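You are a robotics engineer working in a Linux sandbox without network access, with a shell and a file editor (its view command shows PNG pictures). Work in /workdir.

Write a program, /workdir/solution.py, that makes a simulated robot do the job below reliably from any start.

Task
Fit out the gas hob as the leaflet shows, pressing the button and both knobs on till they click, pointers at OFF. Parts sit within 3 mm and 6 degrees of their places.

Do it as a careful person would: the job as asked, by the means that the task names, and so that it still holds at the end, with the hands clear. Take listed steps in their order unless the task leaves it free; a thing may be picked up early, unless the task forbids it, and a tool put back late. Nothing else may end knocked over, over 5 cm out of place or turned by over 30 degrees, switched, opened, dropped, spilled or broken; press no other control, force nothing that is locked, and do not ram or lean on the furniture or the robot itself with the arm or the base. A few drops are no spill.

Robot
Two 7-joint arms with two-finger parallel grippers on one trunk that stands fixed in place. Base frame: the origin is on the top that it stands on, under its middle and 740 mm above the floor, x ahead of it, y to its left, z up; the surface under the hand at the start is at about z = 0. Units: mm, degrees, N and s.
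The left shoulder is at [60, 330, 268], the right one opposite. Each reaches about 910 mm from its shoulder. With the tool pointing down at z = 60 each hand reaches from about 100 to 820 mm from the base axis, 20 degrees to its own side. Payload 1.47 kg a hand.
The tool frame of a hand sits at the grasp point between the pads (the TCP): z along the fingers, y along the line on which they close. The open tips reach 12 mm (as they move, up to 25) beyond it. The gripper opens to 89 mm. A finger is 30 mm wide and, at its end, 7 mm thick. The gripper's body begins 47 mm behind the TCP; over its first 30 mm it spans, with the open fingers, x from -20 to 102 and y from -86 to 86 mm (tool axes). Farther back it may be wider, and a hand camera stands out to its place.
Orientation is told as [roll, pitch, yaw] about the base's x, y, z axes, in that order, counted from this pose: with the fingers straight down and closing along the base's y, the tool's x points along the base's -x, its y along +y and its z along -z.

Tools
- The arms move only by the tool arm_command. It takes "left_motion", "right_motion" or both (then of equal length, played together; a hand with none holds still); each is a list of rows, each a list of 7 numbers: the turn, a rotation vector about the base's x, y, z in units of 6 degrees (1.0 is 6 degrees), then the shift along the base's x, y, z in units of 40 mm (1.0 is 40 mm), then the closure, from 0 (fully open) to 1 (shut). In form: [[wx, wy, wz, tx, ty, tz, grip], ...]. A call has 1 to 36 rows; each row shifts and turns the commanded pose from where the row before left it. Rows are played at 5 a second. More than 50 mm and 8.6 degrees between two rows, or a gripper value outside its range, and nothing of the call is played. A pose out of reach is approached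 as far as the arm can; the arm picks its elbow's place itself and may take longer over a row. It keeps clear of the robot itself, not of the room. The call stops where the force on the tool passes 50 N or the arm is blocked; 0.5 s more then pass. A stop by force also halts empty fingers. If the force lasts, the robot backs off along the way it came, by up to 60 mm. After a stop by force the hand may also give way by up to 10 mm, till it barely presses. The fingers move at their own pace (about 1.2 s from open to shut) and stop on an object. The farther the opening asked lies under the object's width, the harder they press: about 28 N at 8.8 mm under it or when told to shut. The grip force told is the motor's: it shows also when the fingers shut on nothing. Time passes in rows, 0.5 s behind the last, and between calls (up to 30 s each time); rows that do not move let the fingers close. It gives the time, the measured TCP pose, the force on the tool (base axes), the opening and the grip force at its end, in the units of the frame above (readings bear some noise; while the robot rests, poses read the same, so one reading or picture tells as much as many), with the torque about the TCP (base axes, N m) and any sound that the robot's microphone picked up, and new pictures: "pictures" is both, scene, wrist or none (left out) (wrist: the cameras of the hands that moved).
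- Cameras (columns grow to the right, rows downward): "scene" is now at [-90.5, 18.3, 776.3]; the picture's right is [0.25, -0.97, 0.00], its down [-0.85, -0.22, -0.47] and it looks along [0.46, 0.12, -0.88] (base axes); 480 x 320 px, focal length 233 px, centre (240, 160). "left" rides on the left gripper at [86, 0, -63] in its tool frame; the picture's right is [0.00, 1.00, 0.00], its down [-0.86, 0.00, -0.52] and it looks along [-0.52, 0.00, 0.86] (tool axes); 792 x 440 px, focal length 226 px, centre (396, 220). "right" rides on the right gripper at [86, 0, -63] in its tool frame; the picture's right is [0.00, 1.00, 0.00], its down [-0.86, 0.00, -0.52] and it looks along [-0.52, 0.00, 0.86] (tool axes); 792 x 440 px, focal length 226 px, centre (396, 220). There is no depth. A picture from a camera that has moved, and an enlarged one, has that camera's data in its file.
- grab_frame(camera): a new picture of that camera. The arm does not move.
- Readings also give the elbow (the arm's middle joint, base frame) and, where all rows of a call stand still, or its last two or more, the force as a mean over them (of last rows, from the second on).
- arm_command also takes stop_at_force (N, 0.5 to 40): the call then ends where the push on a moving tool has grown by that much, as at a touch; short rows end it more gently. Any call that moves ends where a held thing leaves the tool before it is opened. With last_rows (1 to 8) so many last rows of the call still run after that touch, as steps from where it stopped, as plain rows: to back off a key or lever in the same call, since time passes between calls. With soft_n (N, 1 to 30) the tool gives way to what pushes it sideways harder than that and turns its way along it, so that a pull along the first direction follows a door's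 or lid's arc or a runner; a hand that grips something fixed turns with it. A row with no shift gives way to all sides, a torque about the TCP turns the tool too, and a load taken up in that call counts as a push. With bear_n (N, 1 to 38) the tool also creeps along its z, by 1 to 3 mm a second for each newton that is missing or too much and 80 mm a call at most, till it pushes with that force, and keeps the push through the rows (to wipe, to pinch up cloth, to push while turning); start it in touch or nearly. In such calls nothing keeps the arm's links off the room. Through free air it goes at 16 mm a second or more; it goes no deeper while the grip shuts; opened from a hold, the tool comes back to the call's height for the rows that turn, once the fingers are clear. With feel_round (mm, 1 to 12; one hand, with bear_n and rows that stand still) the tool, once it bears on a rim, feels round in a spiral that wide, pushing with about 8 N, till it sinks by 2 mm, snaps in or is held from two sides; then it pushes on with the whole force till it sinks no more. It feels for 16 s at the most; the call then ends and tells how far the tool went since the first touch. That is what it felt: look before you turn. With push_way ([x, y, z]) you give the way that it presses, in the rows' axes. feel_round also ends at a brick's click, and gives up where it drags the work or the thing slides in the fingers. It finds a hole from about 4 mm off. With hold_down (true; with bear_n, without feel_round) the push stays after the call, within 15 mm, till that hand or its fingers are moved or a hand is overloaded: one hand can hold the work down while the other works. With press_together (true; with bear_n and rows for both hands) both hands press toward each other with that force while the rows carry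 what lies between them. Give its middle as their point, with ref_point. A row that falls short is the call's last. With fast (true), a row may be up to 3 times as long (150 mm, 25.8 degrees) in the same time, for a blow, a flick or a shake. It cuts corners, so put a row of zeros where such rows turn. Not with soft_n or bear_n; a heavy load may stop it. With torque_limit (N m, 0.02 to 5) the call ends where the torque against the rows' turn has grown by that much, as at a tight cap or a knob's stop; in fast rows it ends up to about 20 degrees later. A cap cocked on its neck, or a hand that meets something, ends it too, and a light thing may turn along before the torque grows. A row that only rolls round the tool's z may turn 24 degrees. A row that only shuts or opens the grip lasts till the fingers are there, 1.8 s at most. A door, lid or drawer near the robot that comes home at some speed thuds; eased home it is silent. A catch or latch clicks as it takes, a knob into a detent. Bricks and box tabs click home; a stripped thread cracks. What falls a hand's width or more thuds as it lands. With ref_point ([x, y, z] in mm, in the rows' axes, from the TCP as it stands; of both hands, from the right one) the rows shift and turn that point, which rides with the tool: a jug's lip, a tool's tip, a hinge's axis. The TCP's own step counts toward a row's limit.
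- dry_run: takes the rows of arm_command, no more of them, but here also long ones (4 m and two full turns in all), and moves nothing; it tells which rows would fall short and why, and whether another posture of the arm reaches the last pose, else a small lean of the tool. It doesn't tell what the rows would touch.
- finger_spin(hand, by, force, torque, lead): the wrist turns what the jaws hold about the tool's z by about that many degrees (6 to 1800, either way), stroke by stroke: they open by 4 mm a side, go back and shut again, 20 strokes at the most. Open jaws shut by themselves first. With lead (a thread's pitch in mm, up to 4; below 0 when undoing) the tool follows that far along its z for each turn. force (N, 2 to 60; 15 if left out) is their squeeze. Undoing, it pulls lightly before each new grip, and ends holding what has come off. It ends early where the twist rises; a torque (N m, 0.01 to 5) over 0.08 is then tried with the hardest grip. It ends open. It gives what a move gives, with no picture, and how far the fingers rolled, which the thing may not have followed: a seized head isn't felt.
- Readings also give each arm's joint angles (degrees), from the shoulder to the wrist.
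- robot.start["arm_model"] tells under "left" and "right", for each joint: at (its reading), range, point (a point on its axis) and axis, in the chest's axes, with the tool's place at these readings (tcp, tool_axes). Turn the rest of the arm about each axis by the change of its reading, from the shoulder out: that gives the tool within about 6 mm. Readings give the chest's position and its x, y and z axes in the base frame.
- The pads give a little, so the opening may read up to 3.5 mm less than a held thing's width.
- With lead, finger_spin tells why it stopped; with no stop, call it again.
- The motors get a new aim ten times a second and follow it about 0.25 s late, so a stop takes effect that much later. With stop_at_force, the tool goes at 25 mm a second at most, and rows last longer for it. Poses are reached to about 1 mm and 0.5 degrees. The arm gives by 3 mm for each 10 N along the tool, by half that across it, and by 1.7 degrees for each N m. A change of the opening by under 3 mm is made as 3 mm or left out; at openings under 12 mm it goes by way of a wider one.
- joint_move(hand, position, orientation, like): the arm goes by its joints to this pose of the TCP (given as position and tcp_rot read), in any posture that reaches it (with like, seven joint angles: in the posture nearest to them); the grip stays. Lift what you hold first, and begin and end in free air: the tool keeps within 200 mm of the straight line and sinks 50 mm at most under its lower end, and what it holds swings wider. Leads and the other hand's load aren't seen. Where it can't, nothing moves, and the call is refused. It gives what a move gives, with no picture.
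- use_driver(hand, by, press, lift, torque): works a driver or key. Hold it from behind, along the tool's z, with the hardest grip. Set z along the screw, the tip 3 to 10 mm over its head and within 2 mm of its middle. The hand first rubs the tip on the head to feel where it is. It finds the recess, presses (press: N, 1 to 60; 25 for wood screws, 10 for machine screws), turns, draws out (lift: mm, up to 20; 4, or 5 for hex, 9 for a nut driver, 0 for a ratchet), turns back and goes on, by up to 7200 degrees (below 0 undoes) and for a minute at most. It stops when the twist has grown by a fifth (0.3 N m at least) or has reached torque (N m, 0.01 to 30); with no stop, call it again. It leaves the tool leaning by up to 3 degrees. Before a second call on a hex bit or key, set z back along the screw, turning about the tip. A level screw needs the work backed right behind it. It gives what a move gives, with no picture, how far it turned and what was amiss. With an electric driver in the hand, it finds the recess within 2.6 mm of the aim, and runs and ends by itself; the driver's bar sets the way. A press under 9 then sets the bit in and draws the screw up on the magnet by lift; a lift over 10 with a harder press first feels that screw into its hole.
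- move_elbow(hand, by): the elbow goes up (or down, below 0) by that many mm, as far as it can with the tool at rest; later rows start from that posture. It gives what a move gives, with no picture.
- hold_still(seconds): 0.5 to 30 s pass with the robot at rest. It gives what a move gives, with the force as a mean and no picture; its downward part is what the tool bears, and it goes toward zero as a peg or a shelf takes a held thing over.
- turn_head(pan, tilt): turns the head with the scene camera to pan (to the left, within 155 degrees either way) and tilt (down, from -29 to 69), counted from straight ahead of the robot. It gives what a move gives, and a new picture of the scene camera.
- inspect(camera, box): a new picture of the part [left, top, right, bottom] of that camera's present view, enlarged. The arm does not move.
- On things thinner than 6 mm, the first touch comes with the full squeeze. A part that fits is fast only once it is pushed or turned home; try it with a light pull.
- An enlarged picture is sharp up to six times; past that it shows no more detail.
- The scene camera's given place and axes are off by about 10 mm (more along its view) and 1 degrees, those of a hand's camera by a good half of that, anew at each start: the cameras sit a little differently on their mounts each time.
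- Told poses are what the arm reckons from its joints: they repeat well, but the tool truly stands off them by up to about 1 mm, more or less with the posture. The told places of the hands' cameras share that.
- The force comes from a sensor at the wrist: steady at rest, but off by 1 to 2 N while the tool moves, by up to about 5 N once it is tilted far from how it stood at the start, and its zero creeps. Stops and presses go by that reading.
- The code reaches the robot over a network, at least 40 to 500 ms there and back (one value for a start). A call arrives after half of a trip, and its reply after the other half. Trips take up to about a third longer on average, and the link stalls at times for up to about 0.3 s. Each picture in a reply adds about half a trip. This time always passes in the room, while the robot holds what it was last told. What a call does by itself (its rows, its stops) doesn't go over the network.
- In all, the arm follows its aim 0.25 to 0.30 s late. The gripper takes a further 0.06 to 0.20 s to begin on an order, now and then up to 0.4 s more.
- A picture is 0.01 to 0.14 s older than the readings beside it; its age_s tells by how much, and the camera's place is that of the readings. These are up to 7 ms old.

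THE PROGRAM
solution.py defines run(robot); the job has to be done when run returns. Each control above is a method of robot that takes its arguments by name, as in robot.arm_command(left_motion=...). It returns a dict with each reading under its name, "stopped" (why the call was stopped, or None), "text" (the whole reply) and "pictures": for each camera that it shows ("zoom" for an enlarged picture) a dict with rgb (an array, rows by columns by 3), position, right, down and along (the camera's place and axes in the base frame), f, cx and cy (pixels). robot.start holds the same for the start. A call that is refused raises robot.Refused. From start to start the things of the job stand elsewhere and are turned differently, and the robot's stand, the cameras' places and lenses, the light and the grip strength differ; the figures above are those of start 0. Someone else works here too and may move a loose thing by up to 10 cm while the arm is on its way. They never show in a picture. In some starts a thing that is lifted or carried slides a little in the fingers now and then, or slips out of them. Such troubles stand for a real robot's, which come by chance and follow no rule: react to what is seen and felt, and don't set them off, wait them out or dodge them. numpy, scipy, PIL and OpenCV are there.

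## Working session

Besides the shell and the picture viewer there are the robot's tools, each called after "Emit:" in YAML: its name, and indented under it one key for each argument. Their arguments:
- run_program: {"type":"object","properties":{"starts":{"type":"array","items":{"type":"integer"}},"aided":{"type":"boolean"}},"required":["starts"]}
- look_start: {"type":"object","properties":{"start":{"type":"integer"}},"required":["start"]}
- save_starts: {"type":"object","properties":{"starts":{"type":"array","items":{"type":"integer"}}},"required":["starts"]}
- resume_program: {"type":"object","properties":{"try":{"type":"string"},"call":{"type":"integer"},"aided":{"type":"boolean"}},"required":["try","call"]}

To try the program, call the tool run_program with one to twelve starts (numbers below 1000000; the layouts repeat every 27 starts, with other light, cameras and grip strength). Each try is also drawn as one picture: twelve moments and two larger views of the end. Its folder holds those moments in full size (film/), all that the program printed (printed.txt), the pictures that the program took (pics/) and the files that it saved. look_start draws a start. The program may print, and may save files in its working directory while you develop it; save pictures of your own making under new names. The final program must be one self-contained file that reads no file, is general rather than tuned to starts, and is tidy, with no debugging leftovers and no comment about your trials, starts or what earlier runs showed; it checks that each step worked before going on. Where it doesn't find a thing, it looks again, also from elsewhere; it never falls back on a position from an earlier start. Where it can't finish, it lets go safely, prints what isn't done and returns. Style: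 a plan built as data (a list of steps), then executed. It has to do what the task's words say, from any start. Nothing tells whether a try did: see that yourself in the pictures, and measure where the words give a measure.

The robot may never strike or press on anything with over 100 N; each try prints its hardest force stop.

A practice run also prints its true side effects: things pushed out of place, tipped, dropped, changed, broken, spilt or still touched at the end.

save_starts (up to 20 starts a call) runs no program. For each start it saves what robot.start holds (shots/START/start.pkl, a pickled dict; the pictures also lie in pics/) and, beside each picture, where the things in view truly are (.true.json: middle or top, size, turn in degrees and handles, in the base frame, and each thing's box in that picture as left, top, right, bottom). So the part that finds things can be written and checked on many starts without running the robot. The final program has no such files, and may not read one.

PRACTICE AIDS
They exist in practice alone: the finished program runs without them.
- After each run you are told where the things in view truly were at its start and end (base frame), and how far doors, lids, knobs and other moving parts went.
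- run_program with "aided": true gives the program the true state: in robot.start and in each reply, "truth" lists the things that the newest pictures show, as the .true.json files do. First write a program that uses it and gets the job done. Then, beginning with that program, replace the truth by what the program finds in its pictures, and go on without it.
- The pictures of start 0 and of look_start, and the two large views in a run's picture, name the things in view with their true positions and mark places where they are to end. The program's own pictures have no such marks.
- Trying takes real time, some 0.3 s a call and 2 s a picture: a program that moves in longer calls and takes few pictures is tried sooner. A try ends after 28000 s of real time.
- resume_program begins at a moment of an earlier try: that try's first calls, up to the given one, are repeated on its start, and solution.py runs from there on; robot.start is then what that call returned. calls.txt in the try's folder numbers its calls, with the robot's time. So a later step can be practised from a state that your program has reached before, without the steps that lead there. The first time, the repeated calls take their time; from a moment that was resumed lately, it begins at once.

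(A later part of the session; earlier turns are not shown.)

```bash
cd /workdir && cat src/b_arm.py
```

```text
# ----------------------------------------------------------------------------------------------------
# The robot's shape and kinematics

FULL_OPENING = 88.7
JOINT_AXES = (Z, Y, Z, Y, Z, Y, Z)

# Spheres (x, y, z, radius) that cover the right arm's links; the left arm is its mirror image.
LINK_SPHERES = (
    [(0, 0, -70, 48), (0, -8, 0, 52)],
    [(0, 72, -10, 54), (0, 72, 45, 54), (0, 72, 100, 52), (0, 10, 105, 48), (0, 0, 160, 45)],
    [(0, 0, 215, 45), (15, 0, 260, 46), (52, 30, 293, 45), (52, -25, 293, 45)],
    [(0, -75, 0, 45), (-35, -80, 45, 40), (-75, -70, 95, 42), (-77, 0, 100, 46), (-77, 0, 160, 45),
     (-77, 0, 215, 45)],
    [(0, -45, -85, 35), (0, -75, -45, 30), (0, -60, 0, 42)],
    [(0, 25, 0, 48), (0, -20, 0, 45), (-70, 0, -5, 52), (-76, 0, 55, 42)],
)
COLUMN_SPHERES = [(0, 0, -255, 60), (0, 0, -200, 50), (0, 0, -140, 48), (-80, 0, -235, 28)]
MAST_SPHERES = [(0, 0, 25, 58), (0, 0, 70, 58), (40, 0, 105, 28), (-50, 0, 100, 45), (-135, 0, 800, 80),
                *beads((-15, 0, 130), (-160, 0, 720), 34, 14)]


def tip_reach(opening):
    """How far the fingertips reach beyond the TCP."""
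    return math.sqrt(55 ** 2 - (opening / 2 - 9) ** 2) - 30.04


def hand_spheres(opening):
    tip, half = tip_reach(opening), opening / 2
    spheres = [(0, 0, -150, 42), (0, -14, -115, 40), (0, 14, -115, 40), (-42, 0, -118, 20),
               (-42, 0, -95, 19), (90, 0, -73, 21), (68, 0, -92, 12), (50, 0, -103, 12)]
    spheres += beads((0, -30, -70), (0, 30, -70), 27, 3)
    for side in (1, -1):
        spheres += [(0, side * (half + 8), tip - 55, 15), (0, side * (half + 28), tip - 72, 15),
                    (0, side * (half + 14), tip - 88, 14)]
        spheres += beads((0, side * (half + 7), tip - 16), (0, side * (half + 7), tip - 40), 9, 3)
        for x in (-11, 0, 11):
            spheres += beads((x, side * (half + 3.5), tip - 4), (x, side * (half + 3.5), tip - 40), 4.2, 4)
    return np.array(spheres, float)


def part_spheres(kind):
    """Spheres that cover a part, in its own frame."""
    if kind is not SUPPORT:
        points = np.vstack([ring(kind.radius - 8, kind.height / 2, 8), [0, 0, kind.height / 2]])
        return np.c_[points, np.full(len(points), kind.height / 2)]
    side = np.array(beads((SUPPORT_LEG, -SUPPORT_LEG, 36), (SUPPORT_LEG, 50, 36), 10, 6)
                    + [(SUPPORT_LEG, SUPPORT_LEG, 6, 6)])
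    return np.vstack([placed(side, upright(0, 0, 0, yaw)) for yaw in range(0, 360, 90)])


def bar_spheres():
    """Spheres that closely cover a pan support's bars, to tell what these hide."""
    side = np.array(beads((SUPPORT_LEG, -SUPPORT_LEG, 33), (SUPPORT_LEG, 68, 33), 6, 24)
                    + beads((29, 0, 44), (SUPPORT_LEG, 0, 44), 5, 9))
    return np.vstack([placed(side, upright(0, 0, 0, yaw)) for yaw in range(0, 360, 90)])


class Arm:
    """Kinematics of one arm, read from the robot's own model. Postures come in arrays, one a row."""

    def __init__(self, start, side):
        model = start["arm_model"][side]
        self.mirror = np.array([1, 1 if side == "right" else -1, 1, 1])
        self.low, self.high = np.array(model["range"], float).T
        self.signs, points = np.ones(7), []
        rotation, shift = np.eye(3), np.array(start["chest position"], float)
        for joint, (point, axis) in enumerate(zip(np.array(model["point"]), np.array(model["axis"]))):
            points.append(rotation @ point + shift)
            self.signs[joint] = np.sign((rotation @ axis)[JOINT_AXES[joint]])
            back = rotation_by(-model["at"][joint] * unit(axis))
            rotation, shift = rotation @ back, rotation @ (point - back @ point) + shift
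        in_plane = np.array([1.0, 0.0, 1.0])
        self.shoulder = points[0]
        self.upper, self.fore = (points[3] - points[0]) * in_plane, (points[4] - points[3]) * in_plane
        self.hand = (rotation @ model["tcp"] + shift - points[4]) * in_plane
        self.mount = np.round(rotation @ np.array(model["tool_axes"]).T)
        self.column = np.array(COLUMN_SPHERES, float) + [*self.shoulder, 0]

    def frames(self, postures):
        """Rotations and origins of the seven links; the last one is the tool."""
        angles = np.atleast_2d(postures) * self.signs
        rotations = list(itertools.accumulate(
            (turn(axis, angles[:, joint]) for joint, axis in enumerate(JOINT_AXES)), np.matmul))
        rotations[6] = rotations[6] @ self.mount
        shoulder = np.tile(self.shoulder, (len(angles), 1))
        elbow = shoulder + rotations[2] @ self.upper
        wrist = elbow + rotations[3] @ self.fore
        return rotations, [shoulder] * 3 + [elbow, wrist, wrist, wrist + rotations[5] @ self.hand]

    def tool_points(self, postures):
        return self.frames(postures)[1][6]

    def tool_pose(self, posture):
        rotations, origins = self.frames(posture)
        return make_pose(origins[6][0], rotations[6][0])

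    def spheres(self, postures, on_tool):
        """Centres and radii of the spheres on the links and the tool, and the link of each."""
        groups = [np.array(group, float) * self.mirror for group in LINK_SPHERES] + [on_tool]
        centres = [origin[:, None] + group[:, :3] @ rotation.transpose(0, 2, 1)
                   for group, rotation, origin in zip(groups, *self.frames(postures))]
        links = np.repeat(np.arange(7), [len(group) for group in groups])
        return np.concatenate(centres, 1), np.vstack(groups)[:, 3], links

    def slack(self, postures):
        """Degrees left to the nearest joint limit."""
        return np.minimum(postures - self.low, self.high - postures).min(-1)

    def awkwardness(self, postures):
        """A cost that favours postures in one upright plane, well inside the limits and not stretched."""
        twists = np.abs(postures[:, [2, 4]])
        return (0.2 * twists.sum(1) + 0.4 * np.minimum(twists, 180 - twists).sum(1)
                + 0.05 * np.abs(postures[:, 6]) + 3 * np.maximum(15 - self.slack(postures), 0)
                + 2 * np.maximum(45 - postures[:, 3], 0) + 2 * np.maximum(twists[:, 0] - 90, 0))

    def solve(self, pose, swivel_step=15.0):
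        """Postures that reach a tool pose, for each way in which the wrist can swivel round the tool."""
        position, rotation = pose[:3, 3], pose[:3, :3]
        along, outward = rotation[:, 2], (position - self.shoulder) * [1, 1, 0]
        radial = unit(np.cross(along, np.cross(outward, UP)))
        swivel = np.radians(np.arange(-180, 180, swivel_step))[:, None]
        x6 = np.cos(swivel) * radial + np.sin(swivel) * np.cross(along, radial)
        y6 = np.cross(along, x6)
        link6 = np.stack([x6, y6, np.tile(along, (len(x6), 1))], -1)
        to_wrist = position - link6 @ self.hand - self.shoulder
        way, upper, fore = unit(to_wrist), norm(self.upper), norm(self.fore)
        offset = math.atan2(self.upper[0], self.upper[2]) - math.atan2(self.fore[0], self.fore[2])
        with np.errstate(invalid="ignore", divide="ignore"):
            q4 = np.arccos((norm(to_wrist) ** 2 - upper ** 2 - fore ** 2) / (2 * upper * fore)) + offset
            unbend = turn(Y, -np.degrees(q4))
            local = unit(unbend @ self.upper + self.fore)
            share = (way * y6).sum(1)
            across = y6 - share[:, None] * way
            cosine = local[:, 2] * share / (local[:, 0] * norm(across))
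            sine, across = np.sqrt(1 - cosine ** 2), unit(across)
        postures = []
        for elbow, flip in itertools.product((1, -1), repeat=2):
            side = cosine[:, None] * across + elbow * sine[:, None] * np.cross(way, across)
            x4, z4 = local[:, :1] * way + local[:, 2:] * side, local[:, 2:] * way - local[:, :1] * side
            link4 = np.stack([x4, np.cross(z4, x4), z4], -1)
            link3, wrist = link4 @ unbend, link4.transpose(0, 2, 1) @ link6
            roll = link6.transpose(0, 2, 1) @ rotation @ self.mount.T
            postures.append(np.stack([
                np.arctan2(flip * link3[:, 1, 2], flip * link3[:, 0, 2]),
                flip * np.arccos(np.clip(link3[:, 2, 2], -1, 1)),
                np.arctan2(flip * link3[:, 2, 1], -flip * link3[:, 2, 0]), q4,
                np.arctan2(-wrist[:, 0, 1], wrist[:, 1, 1]), np.arctan2(-wrist[:, 2, 0], wrist[:, 2, 2]),
                np.arctan2(roll[:, 1, 0], roll[:, 0, 0])], 1))
        postures = np.degrees(np.concatenate(postures)) * self.signs
        postures = postures[np.isfinite(postures).all(1)]
        return postures[self.slack(postures) > 3]

    def shifted(self, postures, shift, steps=5):
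        """Postures along a straight shift of the tool with the least joint motion: (steps + 1, n, 7)."""
        trail = [np.atleast_2d(postures)]
        rotations, origins = self.frames(postures)
        start, heading = origins[6], rotations[6]
        for step in range(1, steps + 1):
            now = trail[-1]
            for _ in range(2):
                rotations, origins = self.frames(now)
                axes = [rotations[j][:, :, JOINT_AXES[j]] for j in range(6)] + [rotations[5][:, :, Z]]
                jacobian = np.stack([sign * np.c_[np.cross(axis, origins[6] - origin) / 300, axis]
                                     for sign, axis, origin in zip(self.signs, axes, origins)], -1)
                error = np.c_[(start + shift * step / steps - origins[6]) / 300,
                              np.cross(rotations[6], heading, axis=1).sum(2) / 2]
                normal = jacobian @ jacobian.transpose(0, 2, 1) + 1e-5 * np.eye(6)
                change = jacobian.transpose(0, 2, 1) @ np.linalg.solve(normal, error[..., None])
                now = now + np.degrees(change[..., 0])
            trail.append(now)
        return np.array(trail)


# ----------------------------------------------------------------------------------------------------
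# Clearance and routes

LINK_MARGIN = 10.0      # links keep this much more distance than the hand does
ARM_MARGIN, MAST_MARGIN = 27.0, 4.0     # the robot may stop this far from itself
# Toward things, toward the robot itself, above the bench, and for a load inside the bench's edge.
TRAVEL_ROOM = np.array([12.0, 5.0, 60.0, 100.0])
LEAST_ROOM = 2.0
JOINT_WEIGHTS = np.array([1.0, 1.0, 0.8, 0.8, 0.6, 0.6, 0.3])


def flips(postures, other):
    """Whether the wrist has to flip over between postures, which it cannot do with the tool plumb."""
    return postures[..., 5] * other[5] < 0


@dataclass
class Descent:
    """A way straight down to a pose of the tool, or to beside it and then in on the level."""
    pose: np.ndarray
    beside: np.ndarray
    hover: np.ndarray       # posture at the top
    height: float
    cost: float

    def above(self, height):
        return make_pose(self.beside + height * UP) @ self.pose

    @property
    def top(self):
        return self.pose[2, 3] + self.height


@dataclass
class Space:
    """The room that an arm has, with the spheres `on_tool` at its tool."""
    arm: Arm
    on_tool: np.ndarray
    blocks: list
    others: np.ndarray              # spheres of the other arm
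    failed: list                    # hovering postures from which the way down proved blocked
    load_up: np.ndarray = None      # the direction in the tool's frame that is to stay vertical
    load_over: Bench = None         # the bench over which a load is to stay

    def to_things(self, centres, radii):
        """Distance of each sphere from the things. The bench top is known best and counts as farther."""
        heights = centres[..., 2] - radii
        gaps, all_radii = 3 * heights, np.broadcast_to(radii, heights.shape)
        for block in self.blocks:
            near = heights < block.top + 40
            gaps[near] = np.minimum(gaps[near], block.distance(centres[near]) - all_radii[near])
        return gaps

    def tool_clearance(self, pose, beside):
        """The least room that the tool has on the last stretch of a descent."""
        shifts = np.vstack([np.linspace(0, beside, 3), np.linspace(beside + 6 * UP, beside + 60 * UP, 10)])
        return self.to_things(apply(pose, self.on_tool[:, :3]) + shifts[:, None], self.on_tool[:, 3]).min()

    def clearance(self, postures):
        """The room left in each posture: toward things, and toward the robot itself."""
        centres, radii, links = self.arm.spheres(postures, self.on_tool)
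        things = (self.to_things(centres, radii) - LINK_MARGIN * (links < 6))[:, links > 1].min(1)
        fixed = np.vstack([self.others + [0, 0, 0, ARM_MARGIN], self.arm.column + [0, 0, 0, ARM_MARGIN],
                           np.add(MAST_SPHERES, [0, 0, 0, MAST_MARGIN])])
        moving = links > 1
        gaps = (cdist(centres[:, moving].reshape(-1, 3), fixed[:, :3]) - fixed[:, 3]).min(1)
        robot = (gaps.reshape(len(centres), -1) - radii[moving]).min(1)
        inner, outer = links < 2, links > 3
        between = norm(centres[:, inner, None] - centres[:, None, outer])
        own = (between - radii[inner, None] - radii[outer]).min((1, 2))
        return things, np.minimum(robot, own - ARM_MARGIN)

    def descent(self, pose, beside, height, near=None, squeeze=0.0):
        """The best descent on a tool pose from that high above it, or None.

        The arm may come nearer to the robot's body than its margins say by `squeeze`.
        """
        bottom = make_pose(beside) @ pose
        postures = self.arm.solve(bottom) if self.tool_clearance(pose, beside) > LEAST_ROOM else []
        if not len(postures):
            return None

        def detour(candidates):
            return 0 if near is None else 0.5 * norm((candidates - near) * JOINT_WEIGHTS) + 60 * flips(candidates, near)

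        postures = postures[np.argsort(self.arm.awkwardness(postures) + detour(postures))[:24]]
        things, robot = self.clearance(postures)
        postures = postures[np.minimum(things, robot + squeeze) > LEAST_ROOM][:8]
        if not len(postures):
            return None
        trail = self.arm.shifted(postures, height * UP, 4)
        things, robot = np.reshape(self.clearance(trail.reshape(-1, 7)), (2, *trail.shape[:2])).min(1)
        slack = self.arm.slack(trail).min(0)
        miss = norm(self.arm.tool_points(trail[-1]) - raised(bottom, height)[:3, 3])
        costs = (self.arm.awkwardness(postures) + np.abs(np.diff(trail, axis=0)).max((0, 2))
                 + 300 * abs(pose[Z, Y]) + 5 * np.maximum(14 - things, 0) + 4 * np.maximum(14 - robot, 0))
        for posture in self.failed:
            costs += 15 * np.maximum(30 - norm((trail[-1] - posture) * JOINT_WEIGHTS), 0)
        usable = (np.minimum(things, robot + squeeze) > LEAST_ROOM) & (slack > 2.5) & (miss < 1) & (costs < 400)
        costs = np.where(usable, costs + detour(trail[-1]), np.inf)
        best = np.argmin(costs)
        return Descent(pose, beside, trail[-1, best], height, costs[best]) if usable[best] else None

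    def load_inland(self, points):
        return self.load_over.inland(points) if self.load_over else np.full(len(points), np.inf)

    def leaning(self, postures):
        """How far a held part leans in each posture."""
        if self.load_up is None:
            return np.zeros(len(postures))
        return np.degrees(np.arccos(np.clip((self.arm.frames(postures)[0][6] @ self.load_up)[:, 2], -1, 1)))

    def levelled(self, posture, lowest):
        """The nearest posture in which the tool, or its load, hangs plumb at least that high."""
        pose = self.arm.tool_pose(posture)
        up = pose[:3, :3] @ (-UP if self.load_up is None else self.load_up)
        axis = unit(np.cross(up, UP)) * math.degrees(math.acos(np.clip(up[2], -1, 1)))
        position = [*pose[:2, 3], max(pose[2, 3], lowest)]
        found = self.arm.solve(make_pose(position, rotation_by(axis) @ pose[:3, :3]))
        return found[np.argmin(norm((found - posture) * JOINT_WEIGHTS))] if len(found) else posture


class RouteSearch:
    """Grows a tree of free straight joint moves from both ends of a route until the two trees meet."""

    def __init__(self, space, start, goal, refused):
        self.space, self.ends, self.refused = space, np.array([start, goal]), refused
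        self.end_room = np.minimum(self.room(self.ends) - 1.5, TRAVEL_ROOM[:, None])
        self.way_room = np.r_[TRAVEL_ROOM[:3], self.end_room[3].min() - 20]
        self.most_lean = 60.0 if flips(start, goal) else 18.0

    def room(self, postures):
        """The height counts apart from the things, since a loose part may have been moved anywhere."""
        centres, radii, _ = self.space.arm.spheres(postures, self.space.on_tool)
        inland = self.space.load_inland(self.space.arm.tool_points(postures))
        return np.array([*self.space.clearance(postures), (centres[..., 2] - radii).min(1), inland])

    def free(self, postures):
        """Near an end of the route, as little room will do as that end has."""
        near_end = cdist(postures * JOINT_WEIGHTS, self.ends * JOINT_WEIGHTS) < 12
        needed = np.where(near_end, self.end_room[:, None], self.way_room[:, None, None]).min(2)
        free = (self.room(postures) > needed).all(0) & (self.space.leaning(postures) < self.most_lean)
        for posture in self.refused:
            free &= near_end.any(1) | (norm((postures - posture) * JOINT_WEIGHTS) > 12)
        return free

    def advance(self, start, end):
        """The share of a straight move that is free."""
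        shares = np.linspace(0, 1, 2 + int(norm((end - start) * JOINT_WEIGHTS) / 1.5))
        for index in range(1, len(shares), 20):
            free = self.free(start + shares[index:index + 20, None] * (end - start))
            if not free.all():
                return shares[max(index + np.argmin(free) - 4, 0)]
        return 1.0

    def grow(self, tree, toward):
        """Extend a tree, kept as a list of chains from its root. Gives the chain that got there, if any."""
        chain = min(tree, key=lambda chain: norm((chain[-1] - toward) * JOINT_WEIGHTS))
        share = self.advance(chain[-1], toward)
        if share > 0:
            tree.append(chain + [chain[-1] + share * (toward - chain[-1])])
        return tree[-1] if share == 1 else None

    def straightened(self, route):
        kept = [0]
        while kept[-1] < len(route) - 1:
            kept.append(next(i for i in range(len(route) - 1, kept[-1], -1)
                             if i == kept[-1] + 1 or self.advance(route[kept[-1]], route[i]) == 1))
        return [route[i] for i in kept]

    def guesses(self, random, spread, count=60):
        """Free postures round the straight move, those that take the tool the least way round first."""
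        arm, (start, goal) = self.space.arm, self.ends
        ends = arm.tool_points(self.ends)
        loose = start + random.uniform(0, 1, (count, 1)) * (goal - start) + random.normal(0, spread, (count, 7))
        heights = ends[:, 2].min() + random.uniform(0, 20 + 5 * spread, count)
        guesses = np.vstack([loose, *map(self.space.levelled, loose, heights)])
        guesses = guesses[np.argsort(cdist(arm.tool_points(guesses), ends).sum(1))]
        return guesses[(arm.slack(guesses) > 3) & self.free(guesses)]

    def run(self, random):
        start, goal = self.ends
        trees = [[start]], [[goal]]
        for spread in (3, 6, 10, 14, 18, 24, 30, 36, 44, 52, 60, 70, 70):
            if self.advance(start, goal) == 1:
                return [start, goal]
            for guess in self.guesses(random, spread):
                side = random.integers(2)
                self.grow(trees[side], guess)
                if self.grow(trees[1 - side], trees[side][-1][-1]):
                    return self.straightened(trees[0][-1] + trees[1][-1][-2::-1])
            self.most_lean += spread / 2
            self.way_room[3] -= 10 * max(spread - 20, 0)
        raise Setback("no free route for the arm")
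```

```bash
cd /workdir && cat src/c_choose.py src/d_hand.py
```

```text
# ----------------------------------------------------------------------------------------------------
# Choosing grips

OPEN_TO_TAKE, OPEN_TO_LEAVE = 16.0, 10.0    # beyond the part's width
PAD_HALF, TIP_GAP = 15.0, 2.3               # half a finger's width; how far its corners keep off the floor
# The hand's pitch and how far off the pads' middle the part sits, from the plainest grip on.
STYLES = ((0, 0), (0, 8), (0, -8), (12, 6), (-12, -6), (12, -8), (-12, 8), (24, 6), (-24, -6), (24, -8),
          (-24, 8), (33, 6), (-33, -9), (-33, 6), (42, 6), (-24, -11), (45, 10), (57, 10))
# From these grips the hand can swing through a right angle and still set the part down.
TIPPING_STYLES = ((57, 10), (-33, -10), (48, 10), (-42, -10))
SQUEEZES = (0, 6, 12, 18)


@dataclass(eq=False)
class Grip:
    """A way to hold a part: the tool's pose in the part's frame."""
    kind: Kind
    tool: np.ndarray

    def turns(self, place, free):
        """Turns of the part about its axis that make no difference."""
        if tip_of(place) == ON_ITS_SIDE:
            jaws_plumb = math.degrees(math.atan2(*self.tool[:2, 1]) - math.atan2(*place[2, :2]))
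            return [jaws_plumb - 90, jaws_plumb + 90]
        free = free or not self.kind.period or tip_of(place) == UPSIDE_DOWN
        return range(0, 360, 15 if free else int(self.kind.period))

    def short_of(self, place):
        """The place, raised as far as the hand needs to keep off the bench."""
        spheres = placed(hand_spheres(self.kind.width), place @ self.tool)
        return raised(place, np.clip(TIP_GAP - (spheres[:, 2] - spheres[:, 3]).min(), 0, 16))


def grips_for(kind, pitch, offset, tip=UPRIGHT):
    """The grips of one style on a part that lies that way up."""
    slant, outward = math.sin(math.radians(abs(pitch))), 0 if pitch > 0 else 180
    if kind is SUPPORT:
        yaws = [] if offset != 6 * np.sign(pitch) else [0, 180] if pitch == 0 else [outward]
        offset, depth, contact = 0, 0, [SUPPORT_HOLD + 8 * slant, 0, kind.tip_height + 2 * slant]
    elif tip == ON_ITS_SIDE:
        yaws, offset, depth = [outward, 180 - outward], offset / 3, 6
        contact = [kind.rim / 2, 0, kind.radius]
    elif tip == UPSIDE_DOWN:
        yaws, depth, contact = [outward], 0, [0, 0, 0]
    else:
        yaws, depth, contact = range(0, 360, 15) if kind is KNOB else [0], 0, [0, 0, kind.tip_height]
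    overhang = (PAD_HALF - offset * np.sign(pitch)) * slant + depth * math.cos(math.radians(pitch))
    contact[2] = max(contact[2], TIP_GAP + overhang)
    if tip != ON_ITS_SIDE and contact[2] > kind.height - (kind.rim if tip else 2) - 2:
        return []
    pads = np.array([-offset, 0, tip_reach(kind.width) - depth])
    rotations = [turn(Z, yaw) @ turn(Y, pitch) @ TOOL_DOWN for yaw in yaws]
    return [Grip(kind, inverse(kind.lying(tip=tip)) @ make_pose(contact - rotation @ pads, rotation))
            for rotation in rotations]


def frame_grips(pitch):
    """Grips on a pan support's frame, near a corner: they reach farther, but only serve to slide it."""
    rotation = turn(Y, pitch) @ TOOL_DOWN
    tips = [np.array([42, side * SUPPORT_LEG, 28]) for side in (1, -1)]
    return [Grip(SUPPORT, make_pose(tip - tip_reach(10) * rotation[:, 2], rotation)) for tip in tips]


@dataclass
class Move:
    """One hand takes a part with one grip and puts it on its seat, or on the bench for a better grip."""
    hand: "Hand"
    part: Part
    grip: Grip
    posture: np.ndarray             # the part is best taken in a posture like this, to keep its way short
    onward: np.ndarray = None       # the place on the bench, if it is not for the seat yet
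    slide: np.ndarray = None        # the shift along the bench, if it is not to be lifted


@dataclass
class Chooser:
    """Finds the hand and the grip for a part, and places on the bench for parts that need a new grip."""
    bench: Bench
    hands: list
    feet: np.ndarray
    squeeze: float = 0.0

    def best_descent(self, hand, grip, place, opening, free=False, near=None):
        """The best descent on a part at `place`, among the turns that make no difference."""
        part = Part(grip.kind, place)
        space = hand.space(self.bench.obstacles(without=part), grip.kind.width + opening, parked=True)
        height, beside = max(self.bench.carrying_height() - part.lowest, 40.0), self.bench.way_out(part)
        descents = [space.descent(place @ upright(0, 0, 0, angle) @ grip.tool, beside, height, near, self.squeeze)
                    for angle in grip.turns(place, free)]
        return min(filter(None, descents), default=None, key=lambda descent: descent.cost)

    def taking(self, hand, grip, place, free=False, near=None):
        return self.best_descent(hand, grip, place, OPEN_TO_TAKE, free, near)

    def leaving(self, hand, grip, place, free=False, near=None):
        return self.best_descent(hand, grip, grip.short_of(place), OPEN_TO_LEAVE, free, near)

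    def fitting_ways(self, step):
        """Hands and grips, style by style, that can put the part on its seat, with the descent of each."""
        for pitch, offset in STYLES:
            if pitch == 0 or step.kind is SUPPORT:      # a slanted finger would foul a round part's seat
                ways = [(hand, grip, self.leaving(hand, grip, self.bench.seat(step)))
                        for hand in self.hands for grip in grips_for(step.kind, pitch, offset)]
                yield [way for way in ways if way[2]]

    def taking_ways(self, part, styles):
        """Hands and grips that can take the part where it is: the best few of each style."""
        for style in styles:
            ways = [(hand, grip, self.taking(hand, grip, part.pose))
                    for hand in self.hands for grip in grips_for(part.kind, *style, tip_of(part.pose))]
            for hand, grip, _ in sorted((way for way in ways if way[2]), key=lambda way: way[2].cost)[:4]:
                yield hand, grip

    def direct(self, ways, part):
        """The cheapest of these ways that also takes the part where it is, as (cost, move), or None."""
        if tip_of(part.pose) != UPRIGHT:
            return None
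        options = [(leaving.cost + taking.cost + 30 * hand.is_parked, Move(hand, part, grip, taking.hover))
                   for hand, grip, leaving in ways
                   if (taking := self.taking(hand, grip, part.pose, near=leaving.hover))]
        return min(options, default=None, key=lambda option: option[0])

    def free_spots(self, part, hands):
        """Spots on the bench with room for the part and in easy reach of the hands, the nearest first."""
        spans = [np.arange(-half + 130, half - 130, 35.0) for half in self.bench.top_half]
        points = apply(self.bench.top, [(x, y, 0) for x in spans[0] for y in spans[1]])
        room = np.min([block.sideways(points) for block in self.bench.obstacles(without=part)], 0)
        room = np.minimum(room, cdist(points[:, :2], self.feet).min(1) - 110)
        room -= part.kind.radius * (1.42 if part.kind is SUPPORT else 1)
        order = np.argsort(norm(points - part.middle) + 8 * np.maximum(60 - room, 0))
        return [points[i, :2] for i in order
                if room[i] > 15 and all(hand.reaches_well(points[i, :2]) for hand in hands)]

    def relay(self, ways, part):
        """A move that leaves the part upright where one of these ways leads on to the seat, or None."""
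        finishers = {hand: grip for hand, grip, _ in sorted(ways, key=lambda way: -way[2].cost)}
        for hand, grip in self.taking_ways(part, TIPPING_STYLES if tip_of(part.pose) else STYLES):
            for finisher in sorted(finishers, key=lambda finisher: finisher is not hand):
                for spot in self.free_spots(part, (hand, finisher))[:12]:
                    place = part.kind.lying(*spot)
                    leaving = self.leaving(hand, grip, place, free=True)
                    if leaving and self.taking(finisher, finishers[finisher], place, free=True):
                        return Move(hand, part, grip, leaving.hover, place)
        return None

    def lay_ready(self, part, tip):
        """A move that leaves a part that way up, at a place where it can be taken or tipped over, or None."""
        for hand, grip in self.taking_ways(part, STYLES if tip == tip_of(part.pose) else TIPPING_STYLES):
            for spot in self.free_spots(part, [hand])[:8]:
                places = [part.kind.lying(*spot, tip, yaw)
                          for yaw in (range(0, 360, 30) if tip == ON_ITS_SIDE else [0])]
                options = [(leaving, place) for place in places
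                           if (leaving := self.leaving(hand, grip, place, free=True))]
                for leaving, place in sorted(options, key=lambda option: option[0].cost):
                    if tip == UPRIGHT or any(self.taking_ways(Part(part.kind, place), TIPPING_STYLES[:2])):
                        return Move(hand, part, grip, leaving.hover, place)
        return None

    def slide(self, ways, part):
        """A move that slides a far pan support to where one of these ways can take it, or None."""
        outline = apply(part.pose, part_spheres(SUPPORT)[:, :3] * [1, 1, 0])
        blocks = self.bench.obstacles(without=part)
        for hand in self.hands:
            inward = unit((hand.arm.shoulder - part.pose[:3, 3]) * [1, 1, 0])
            shifts = [length * turn(Z, angle) @ inward for length in (50, 80, 110, 140)
                      for angle in (0, 15, -15, 30, -30, 45, -45, 60, -60)]
            shifts = [shift for shift in shifts if all(
                block.sideways(outline + shift * share).min() > 14
                for block in blocks for share in (0.25, 0.5, 0.75, 1))]
            grips = [grip for pitch in (0, 12, 24, 33, 42, 50) for grip in frame_grips(pitch)
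                     if self.taking(hand, grip, part.pose)]
            for grip, shift in itertools.product(grips[:2], shifts):
                there = Part(SUPPORT, make_pose(shift * 0.8) @ part.pose)
                leaving = self.direct(ways, there) and self.leaving(hand, grip, make_pose(shift) @ part.pose)
                if leaving:
                    return Move(hand, part, grip, leaving.hover, slide=shift)
        return None

    def detour(self, ways, part):
        """A move that brings the part nearer to being taken in one of these ways, or None."""
        if tip_of(part.pose) == UPSIDE_DOWN:
            return self.lay_ready(part, ON_ITS_SIDE) or self.lay_ready(part, UPSIDE_DOWN)
        if tip_of(part.pose) == ON_ITS_SIDE:
            return self.relay(ways, part) or self.lay_ready(part, ON_ITS_SIDE)
        return self.relay(ways, part) or (self.slide(ways, part) if part.kind is SUPPORT else None)

    def without(self, *parts):
        return replace(self, bench=self.bench.less(*parts))

    def toward_seat(self, step, parts):
        """A move that brings one of these parts onto the step's seat or nearer to it, or None."""
        every_way = []
        for ways in self.without(*parts).fitting_ways(step):
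            every_way += ways
            options = list(filter(None, (self.direct(ways, part) for part in parts)))
            if options:
                return min(options, key=lambda option: option[0])[1]
        return first(self.without(part).detour(every_way, part) for part in parts)

    def aside(self, parts):
        """A move that takes one of these parts out of the way, or None."""
        return first(self.without(part).lay_ready(part, tip_of(part.pose)) for part in parts)

    def crowding(self, part):
        """The parts that stand close round one and can be taken away, the nearest first."""
        others = self.bench.less(part).loose + [other for other in self.bench.seated() if other.kind is SUPPORT]
        gaps = {other: other.block.sideways(part.middle) - part.kind.radius for other in others}
        return sorted((other for other in others if gaps[other] < 40), key=gaps.get)

    def choose(self, step):
        """The next move toward this step, or None. What lies astray on the hob or over the seat comes first."""
        astray = self.bench.covering(step)[:1] or self.bench.astray_on_hob()
        parts = [part for part in astray or self.bench.loose if part.kind is step.kind]
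        for squeeze in SQUEEZES:
            self.squeeze = squeeze
            move = self.toward_seat(step, parts) if parts else self.aside(astray)
            if move:
                return move
        self.squeeze = 0
        return first(self.aside(self.crowding(part)) for part in parts or astray)

# ----------------------------------------------------------------------------------------------------
# Moving the hands

PARKED = np.array([-155.0, -15, 0, 40, 0, -25, 0])      # upright over its own base, clear of all


class Rig:
    """The robot with its latest readings and its two hands, of which one works while the other waits."""

    def __init__(self, robot, bench):
        self.robot, self.bench, self.readings = robot, bench, robot.start
        self.clicks = 0
        self.random = np.random.default_rng(0)
        self.hands = [Hand(self, side) for side in ("left", "right")]
        self.feet = np.array([(0, 0)] + [hand.arm.shoulder[:2] for hand in self.hands])     # of mast and arms

    def call(self, control, **arguments):
        reply = getattr(self.robot, control)(**arguments)
        if "time_s" in reply:
            self.readings = reply
        self.clicks += any(sound in str(reply.get("heard")) for sound in ("snap", "click"))
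        return reply

    @property
    def working_hand(self):
        return min(self.hands, key=lambda hand: hand.is_parked)

    def spheres(self):
        return np.vstack([hand.spheres(hand.posture) for hand in self.hands] + [MAST_SPHERES])


class Hand:
    def __init__(self, rig, side):
        self.rig, self.side, self.arm = rig, side, Arm(rig.robot.start, side)
        self.aim, self.closure = self.pose, 0.0     # as last commanded
        self.held = None                            # the Grip on the part that it carries
        self.is_parked = False
        self.failed = []                            # hovering postures that led to no grip
        self.refused = []                           # postures that the robot would not go to

    def reading(self, name):
        return np.array(self.rig.readings[f"{self.side}_{name}"], float)

    @property
    def other(self):
        return next(hand for hand in self.rig.hands if hand is not self)

    @property
    def posture(self):
        return self.reading("joint angles")

    @property
    def pose(self):
        turned = Rotation.from_euler("xyz", self.reading("tcp_rot"), degrees=True)
        return make_pose(self.reading("position"), turned.as_matrix() @ TOOL_DOWN)

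    @property
    def load(self):
        return Part(self.held.kind, self.pose @ inverse(self.held.tool))

    @property
    def opening(self):
        return float(np.clip(self.reading("grip_width"), 0, FULL_OPENING))

    def spheres(self, posture):
        centres, radii, _ = self.arm.spheres(posture, hand_spheres(self.opening))
        return np.vstack([np.c_[centres[0], radii], self.arm.column])

    def space(self, blocks, opening=None, parked=False):
        """The room that this arm has with the other one where it is, or else parked."""
        other = self.other.spheres(PARKED if parked else self.other.posture)
        on_tool = hand_spheres(self.opening if opening is None else opening)
        return Space(self.arm, on_tool, blocks, other, self.failed)

    def travel_space(self, goal):
        """The room that this arm has with its load, on the way to a posture."""
        space = self.space(self.rig.bench.obstacles())
        if self.held:
            load = placed(part_spheres(self.held.kind), inverse(self.held.tool))
            space.on_tool, space.load_over = np.vstack([space.on_tool, load]), self.rig.bench
            up_now, up_then = self.pose[2, :3], self.arm.tool_pose(goal)[2, :3]
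            space.load_up = up_then if up_now @ up_then > 0.97 else None
        return space

    def distance_to(self, point):
        """On the level, from the shoulder."""
        return norm(point[:2] - self.arm.shoulder[:2])

    def reaches_well(self, spot):
        return 260 < self.distance_to(spot) < 620 and spot[0] > 100

    def plumb_at(self, point, roll=0.0):
        """A tool pose that points down; unless it is rolled, its camera is on the side away from the shoulder."""
        x, y = (point - self.arm.shoulder)[:2]
        return make_pose(point, turn(Z, math.degrees(math.atan2(y, x)) + 180 + roll) @ TOOL_DOWN)

    def nearest_first(self, *rolls):
        """Rising rolls of the wrist, begun from the end that it is nearer to."""
        return rolls if self.posture[6] < 0 else rolls[::-1]

    def posture_for(self, pose, room=20.0):
        """An easy posture for a pose in free air, or None."""
        postures = self.arm.solve(pose)
        if len(postures):
            space = self.space(self.rig.bench.obstacles(), parked=True)
            postures = postures[np.min(space.clearance(postures), 0) > room]
        return postures[np.argmin(self.arm.awkwardness(postures))] if len(postures) else None

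    def park(self):
        if not self.is_parked:
            self.follow_route(PARKED)
            self.is_parked = True

    def travel(self, goal):
        """Go to a posture through free air, with the other hand out of the way."""
        self.other.park()
        self.follow_route(goal)

    def try_travel(self, goal):
        try:
            self.travel(goal)
        except Setback:
            return False
        return True

    def follow_route(self, goal):
        self.is_parked = False
        for _ in range(8):
            route = RouteSearch(self.travel_space(goal), self.posture, goal, self.refused).run(self.rig.random)
            if all(self.follow_line(a, b) for a, b in zip(route, route[1:])):
                return
        raise Setback(f"the {self.side} arm does not get to its goal")

    def follow_line(self, start, end, stretch=50.0):
        """Move by the joints, in stretches so short that the arm keeps to the planned line."""
        postures = np.linspace(start, end, 1 + math.ceil(max(np.abs(end - start)[:6].max(), 1) / stretch))
        for before, posture in zip(postures, postures[1:]):
            pose = self.arm.tool_pose(posture)
            angles = Rotation.from_matrix(pose[:3, :3] @ TOOL_DOWN).as_euler("xyz", degrees=True)
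            try:
                reply = self.rig.call("joint_move", hand=self.side, position=pose[:3, 3].tolist(),
                                      orientation=angles.tolist(), like=posture.tolist())
            except self.rig.robot.Refused:
                if stretch > 10 and self.follow_line(before, posture, stretch / 2.5):
                    continue
                self.refused.append(posture)
                return False
            self.aim = self.pose if reply["stopped"] else pose
            self.check_load()
            if reply["stopped"]:
                self.refused.append(posture)
            elbow = self.arm.frames(posture)[1][3][0]
            if reply["stopped"] or norm(self.reading("elbow") - elbow) > 60:
                return False
        return True

    def rows_to(self, target, stride):
        shift = target[:3, 3] - self.aim[:3, 3]
        twist = Rotation.from_matrix(target[:3, :3] @ self.aim[:3, :3].T).as_rotvec(degrees=True)
        count = int(np.clip(math.ceil(max(norm(shift) / stride, norm(twist) / 5)), 1, 33))
        return [[*(twist / count / 6), *(shift / count / 40), self.closure]] * count

    def command(self, rows, **options):
        return self.rig.call("arm_command", **{f"{self.side}_motion": rows}, **options)

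    def still(self, count):
        return [[0.0] * 6 + [self.closure]] * count

    def glide(self, target, stride=20.0, **options):
        """Move the tool along a straight line. Tells whether it arrived."""
        start = self.aim[:3, 3]
        reply = self.command(self.rows_to(target, stride), **options)
        arrived = not reply["stopped"] and norm(self.pose[:3, 3] - target[:3, 3]) < 3
        if arrived:
            self.aim = target
        else:
            way = unit(target[:3, 3] - start)
            self.aim = make_pose(start + way * (way @ (self.pose[:3, 3] - start)), self.aim[:3, :3])
        self.check_load()
        return arrived

    def settle(self, target):
        """Glide to a pose, then take out the error that the arm's readings show. Tells whether it arrived."""
        if not self.glide(target, 5, stop_at_force=10):
            return False
        self.glide(target @ inverse(self.pose) @ target)
        return True

    def rise(self, height):
        """Go straight up until the TCP is that high."""
        if height > self.aim[2, 3] + 1:
            self.glide(raised(self.aim, height - self.aim[2, 3]))

    def set_opening(self, opening):
        if abs(1 - opening / FULL_OPENING - self.closure) > 0.005:
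            self.closure = float(np.clip(1 - opening / FULL_OPENING, 0, 1))
            self.command(self.still(1))

    def check_load(self):
        if self.held and ("left the tool" in str(self.rig.readings.get("stopped"))
                          or self.opening < min(self.held.kind.width - 5, self.held.kind.width * 0.7)):
            part, self.held = self.load, None
            self.rig.bench.doubt(part)
            raise Setback(f"the {part.kind.name} slipped out of the fingers")
```

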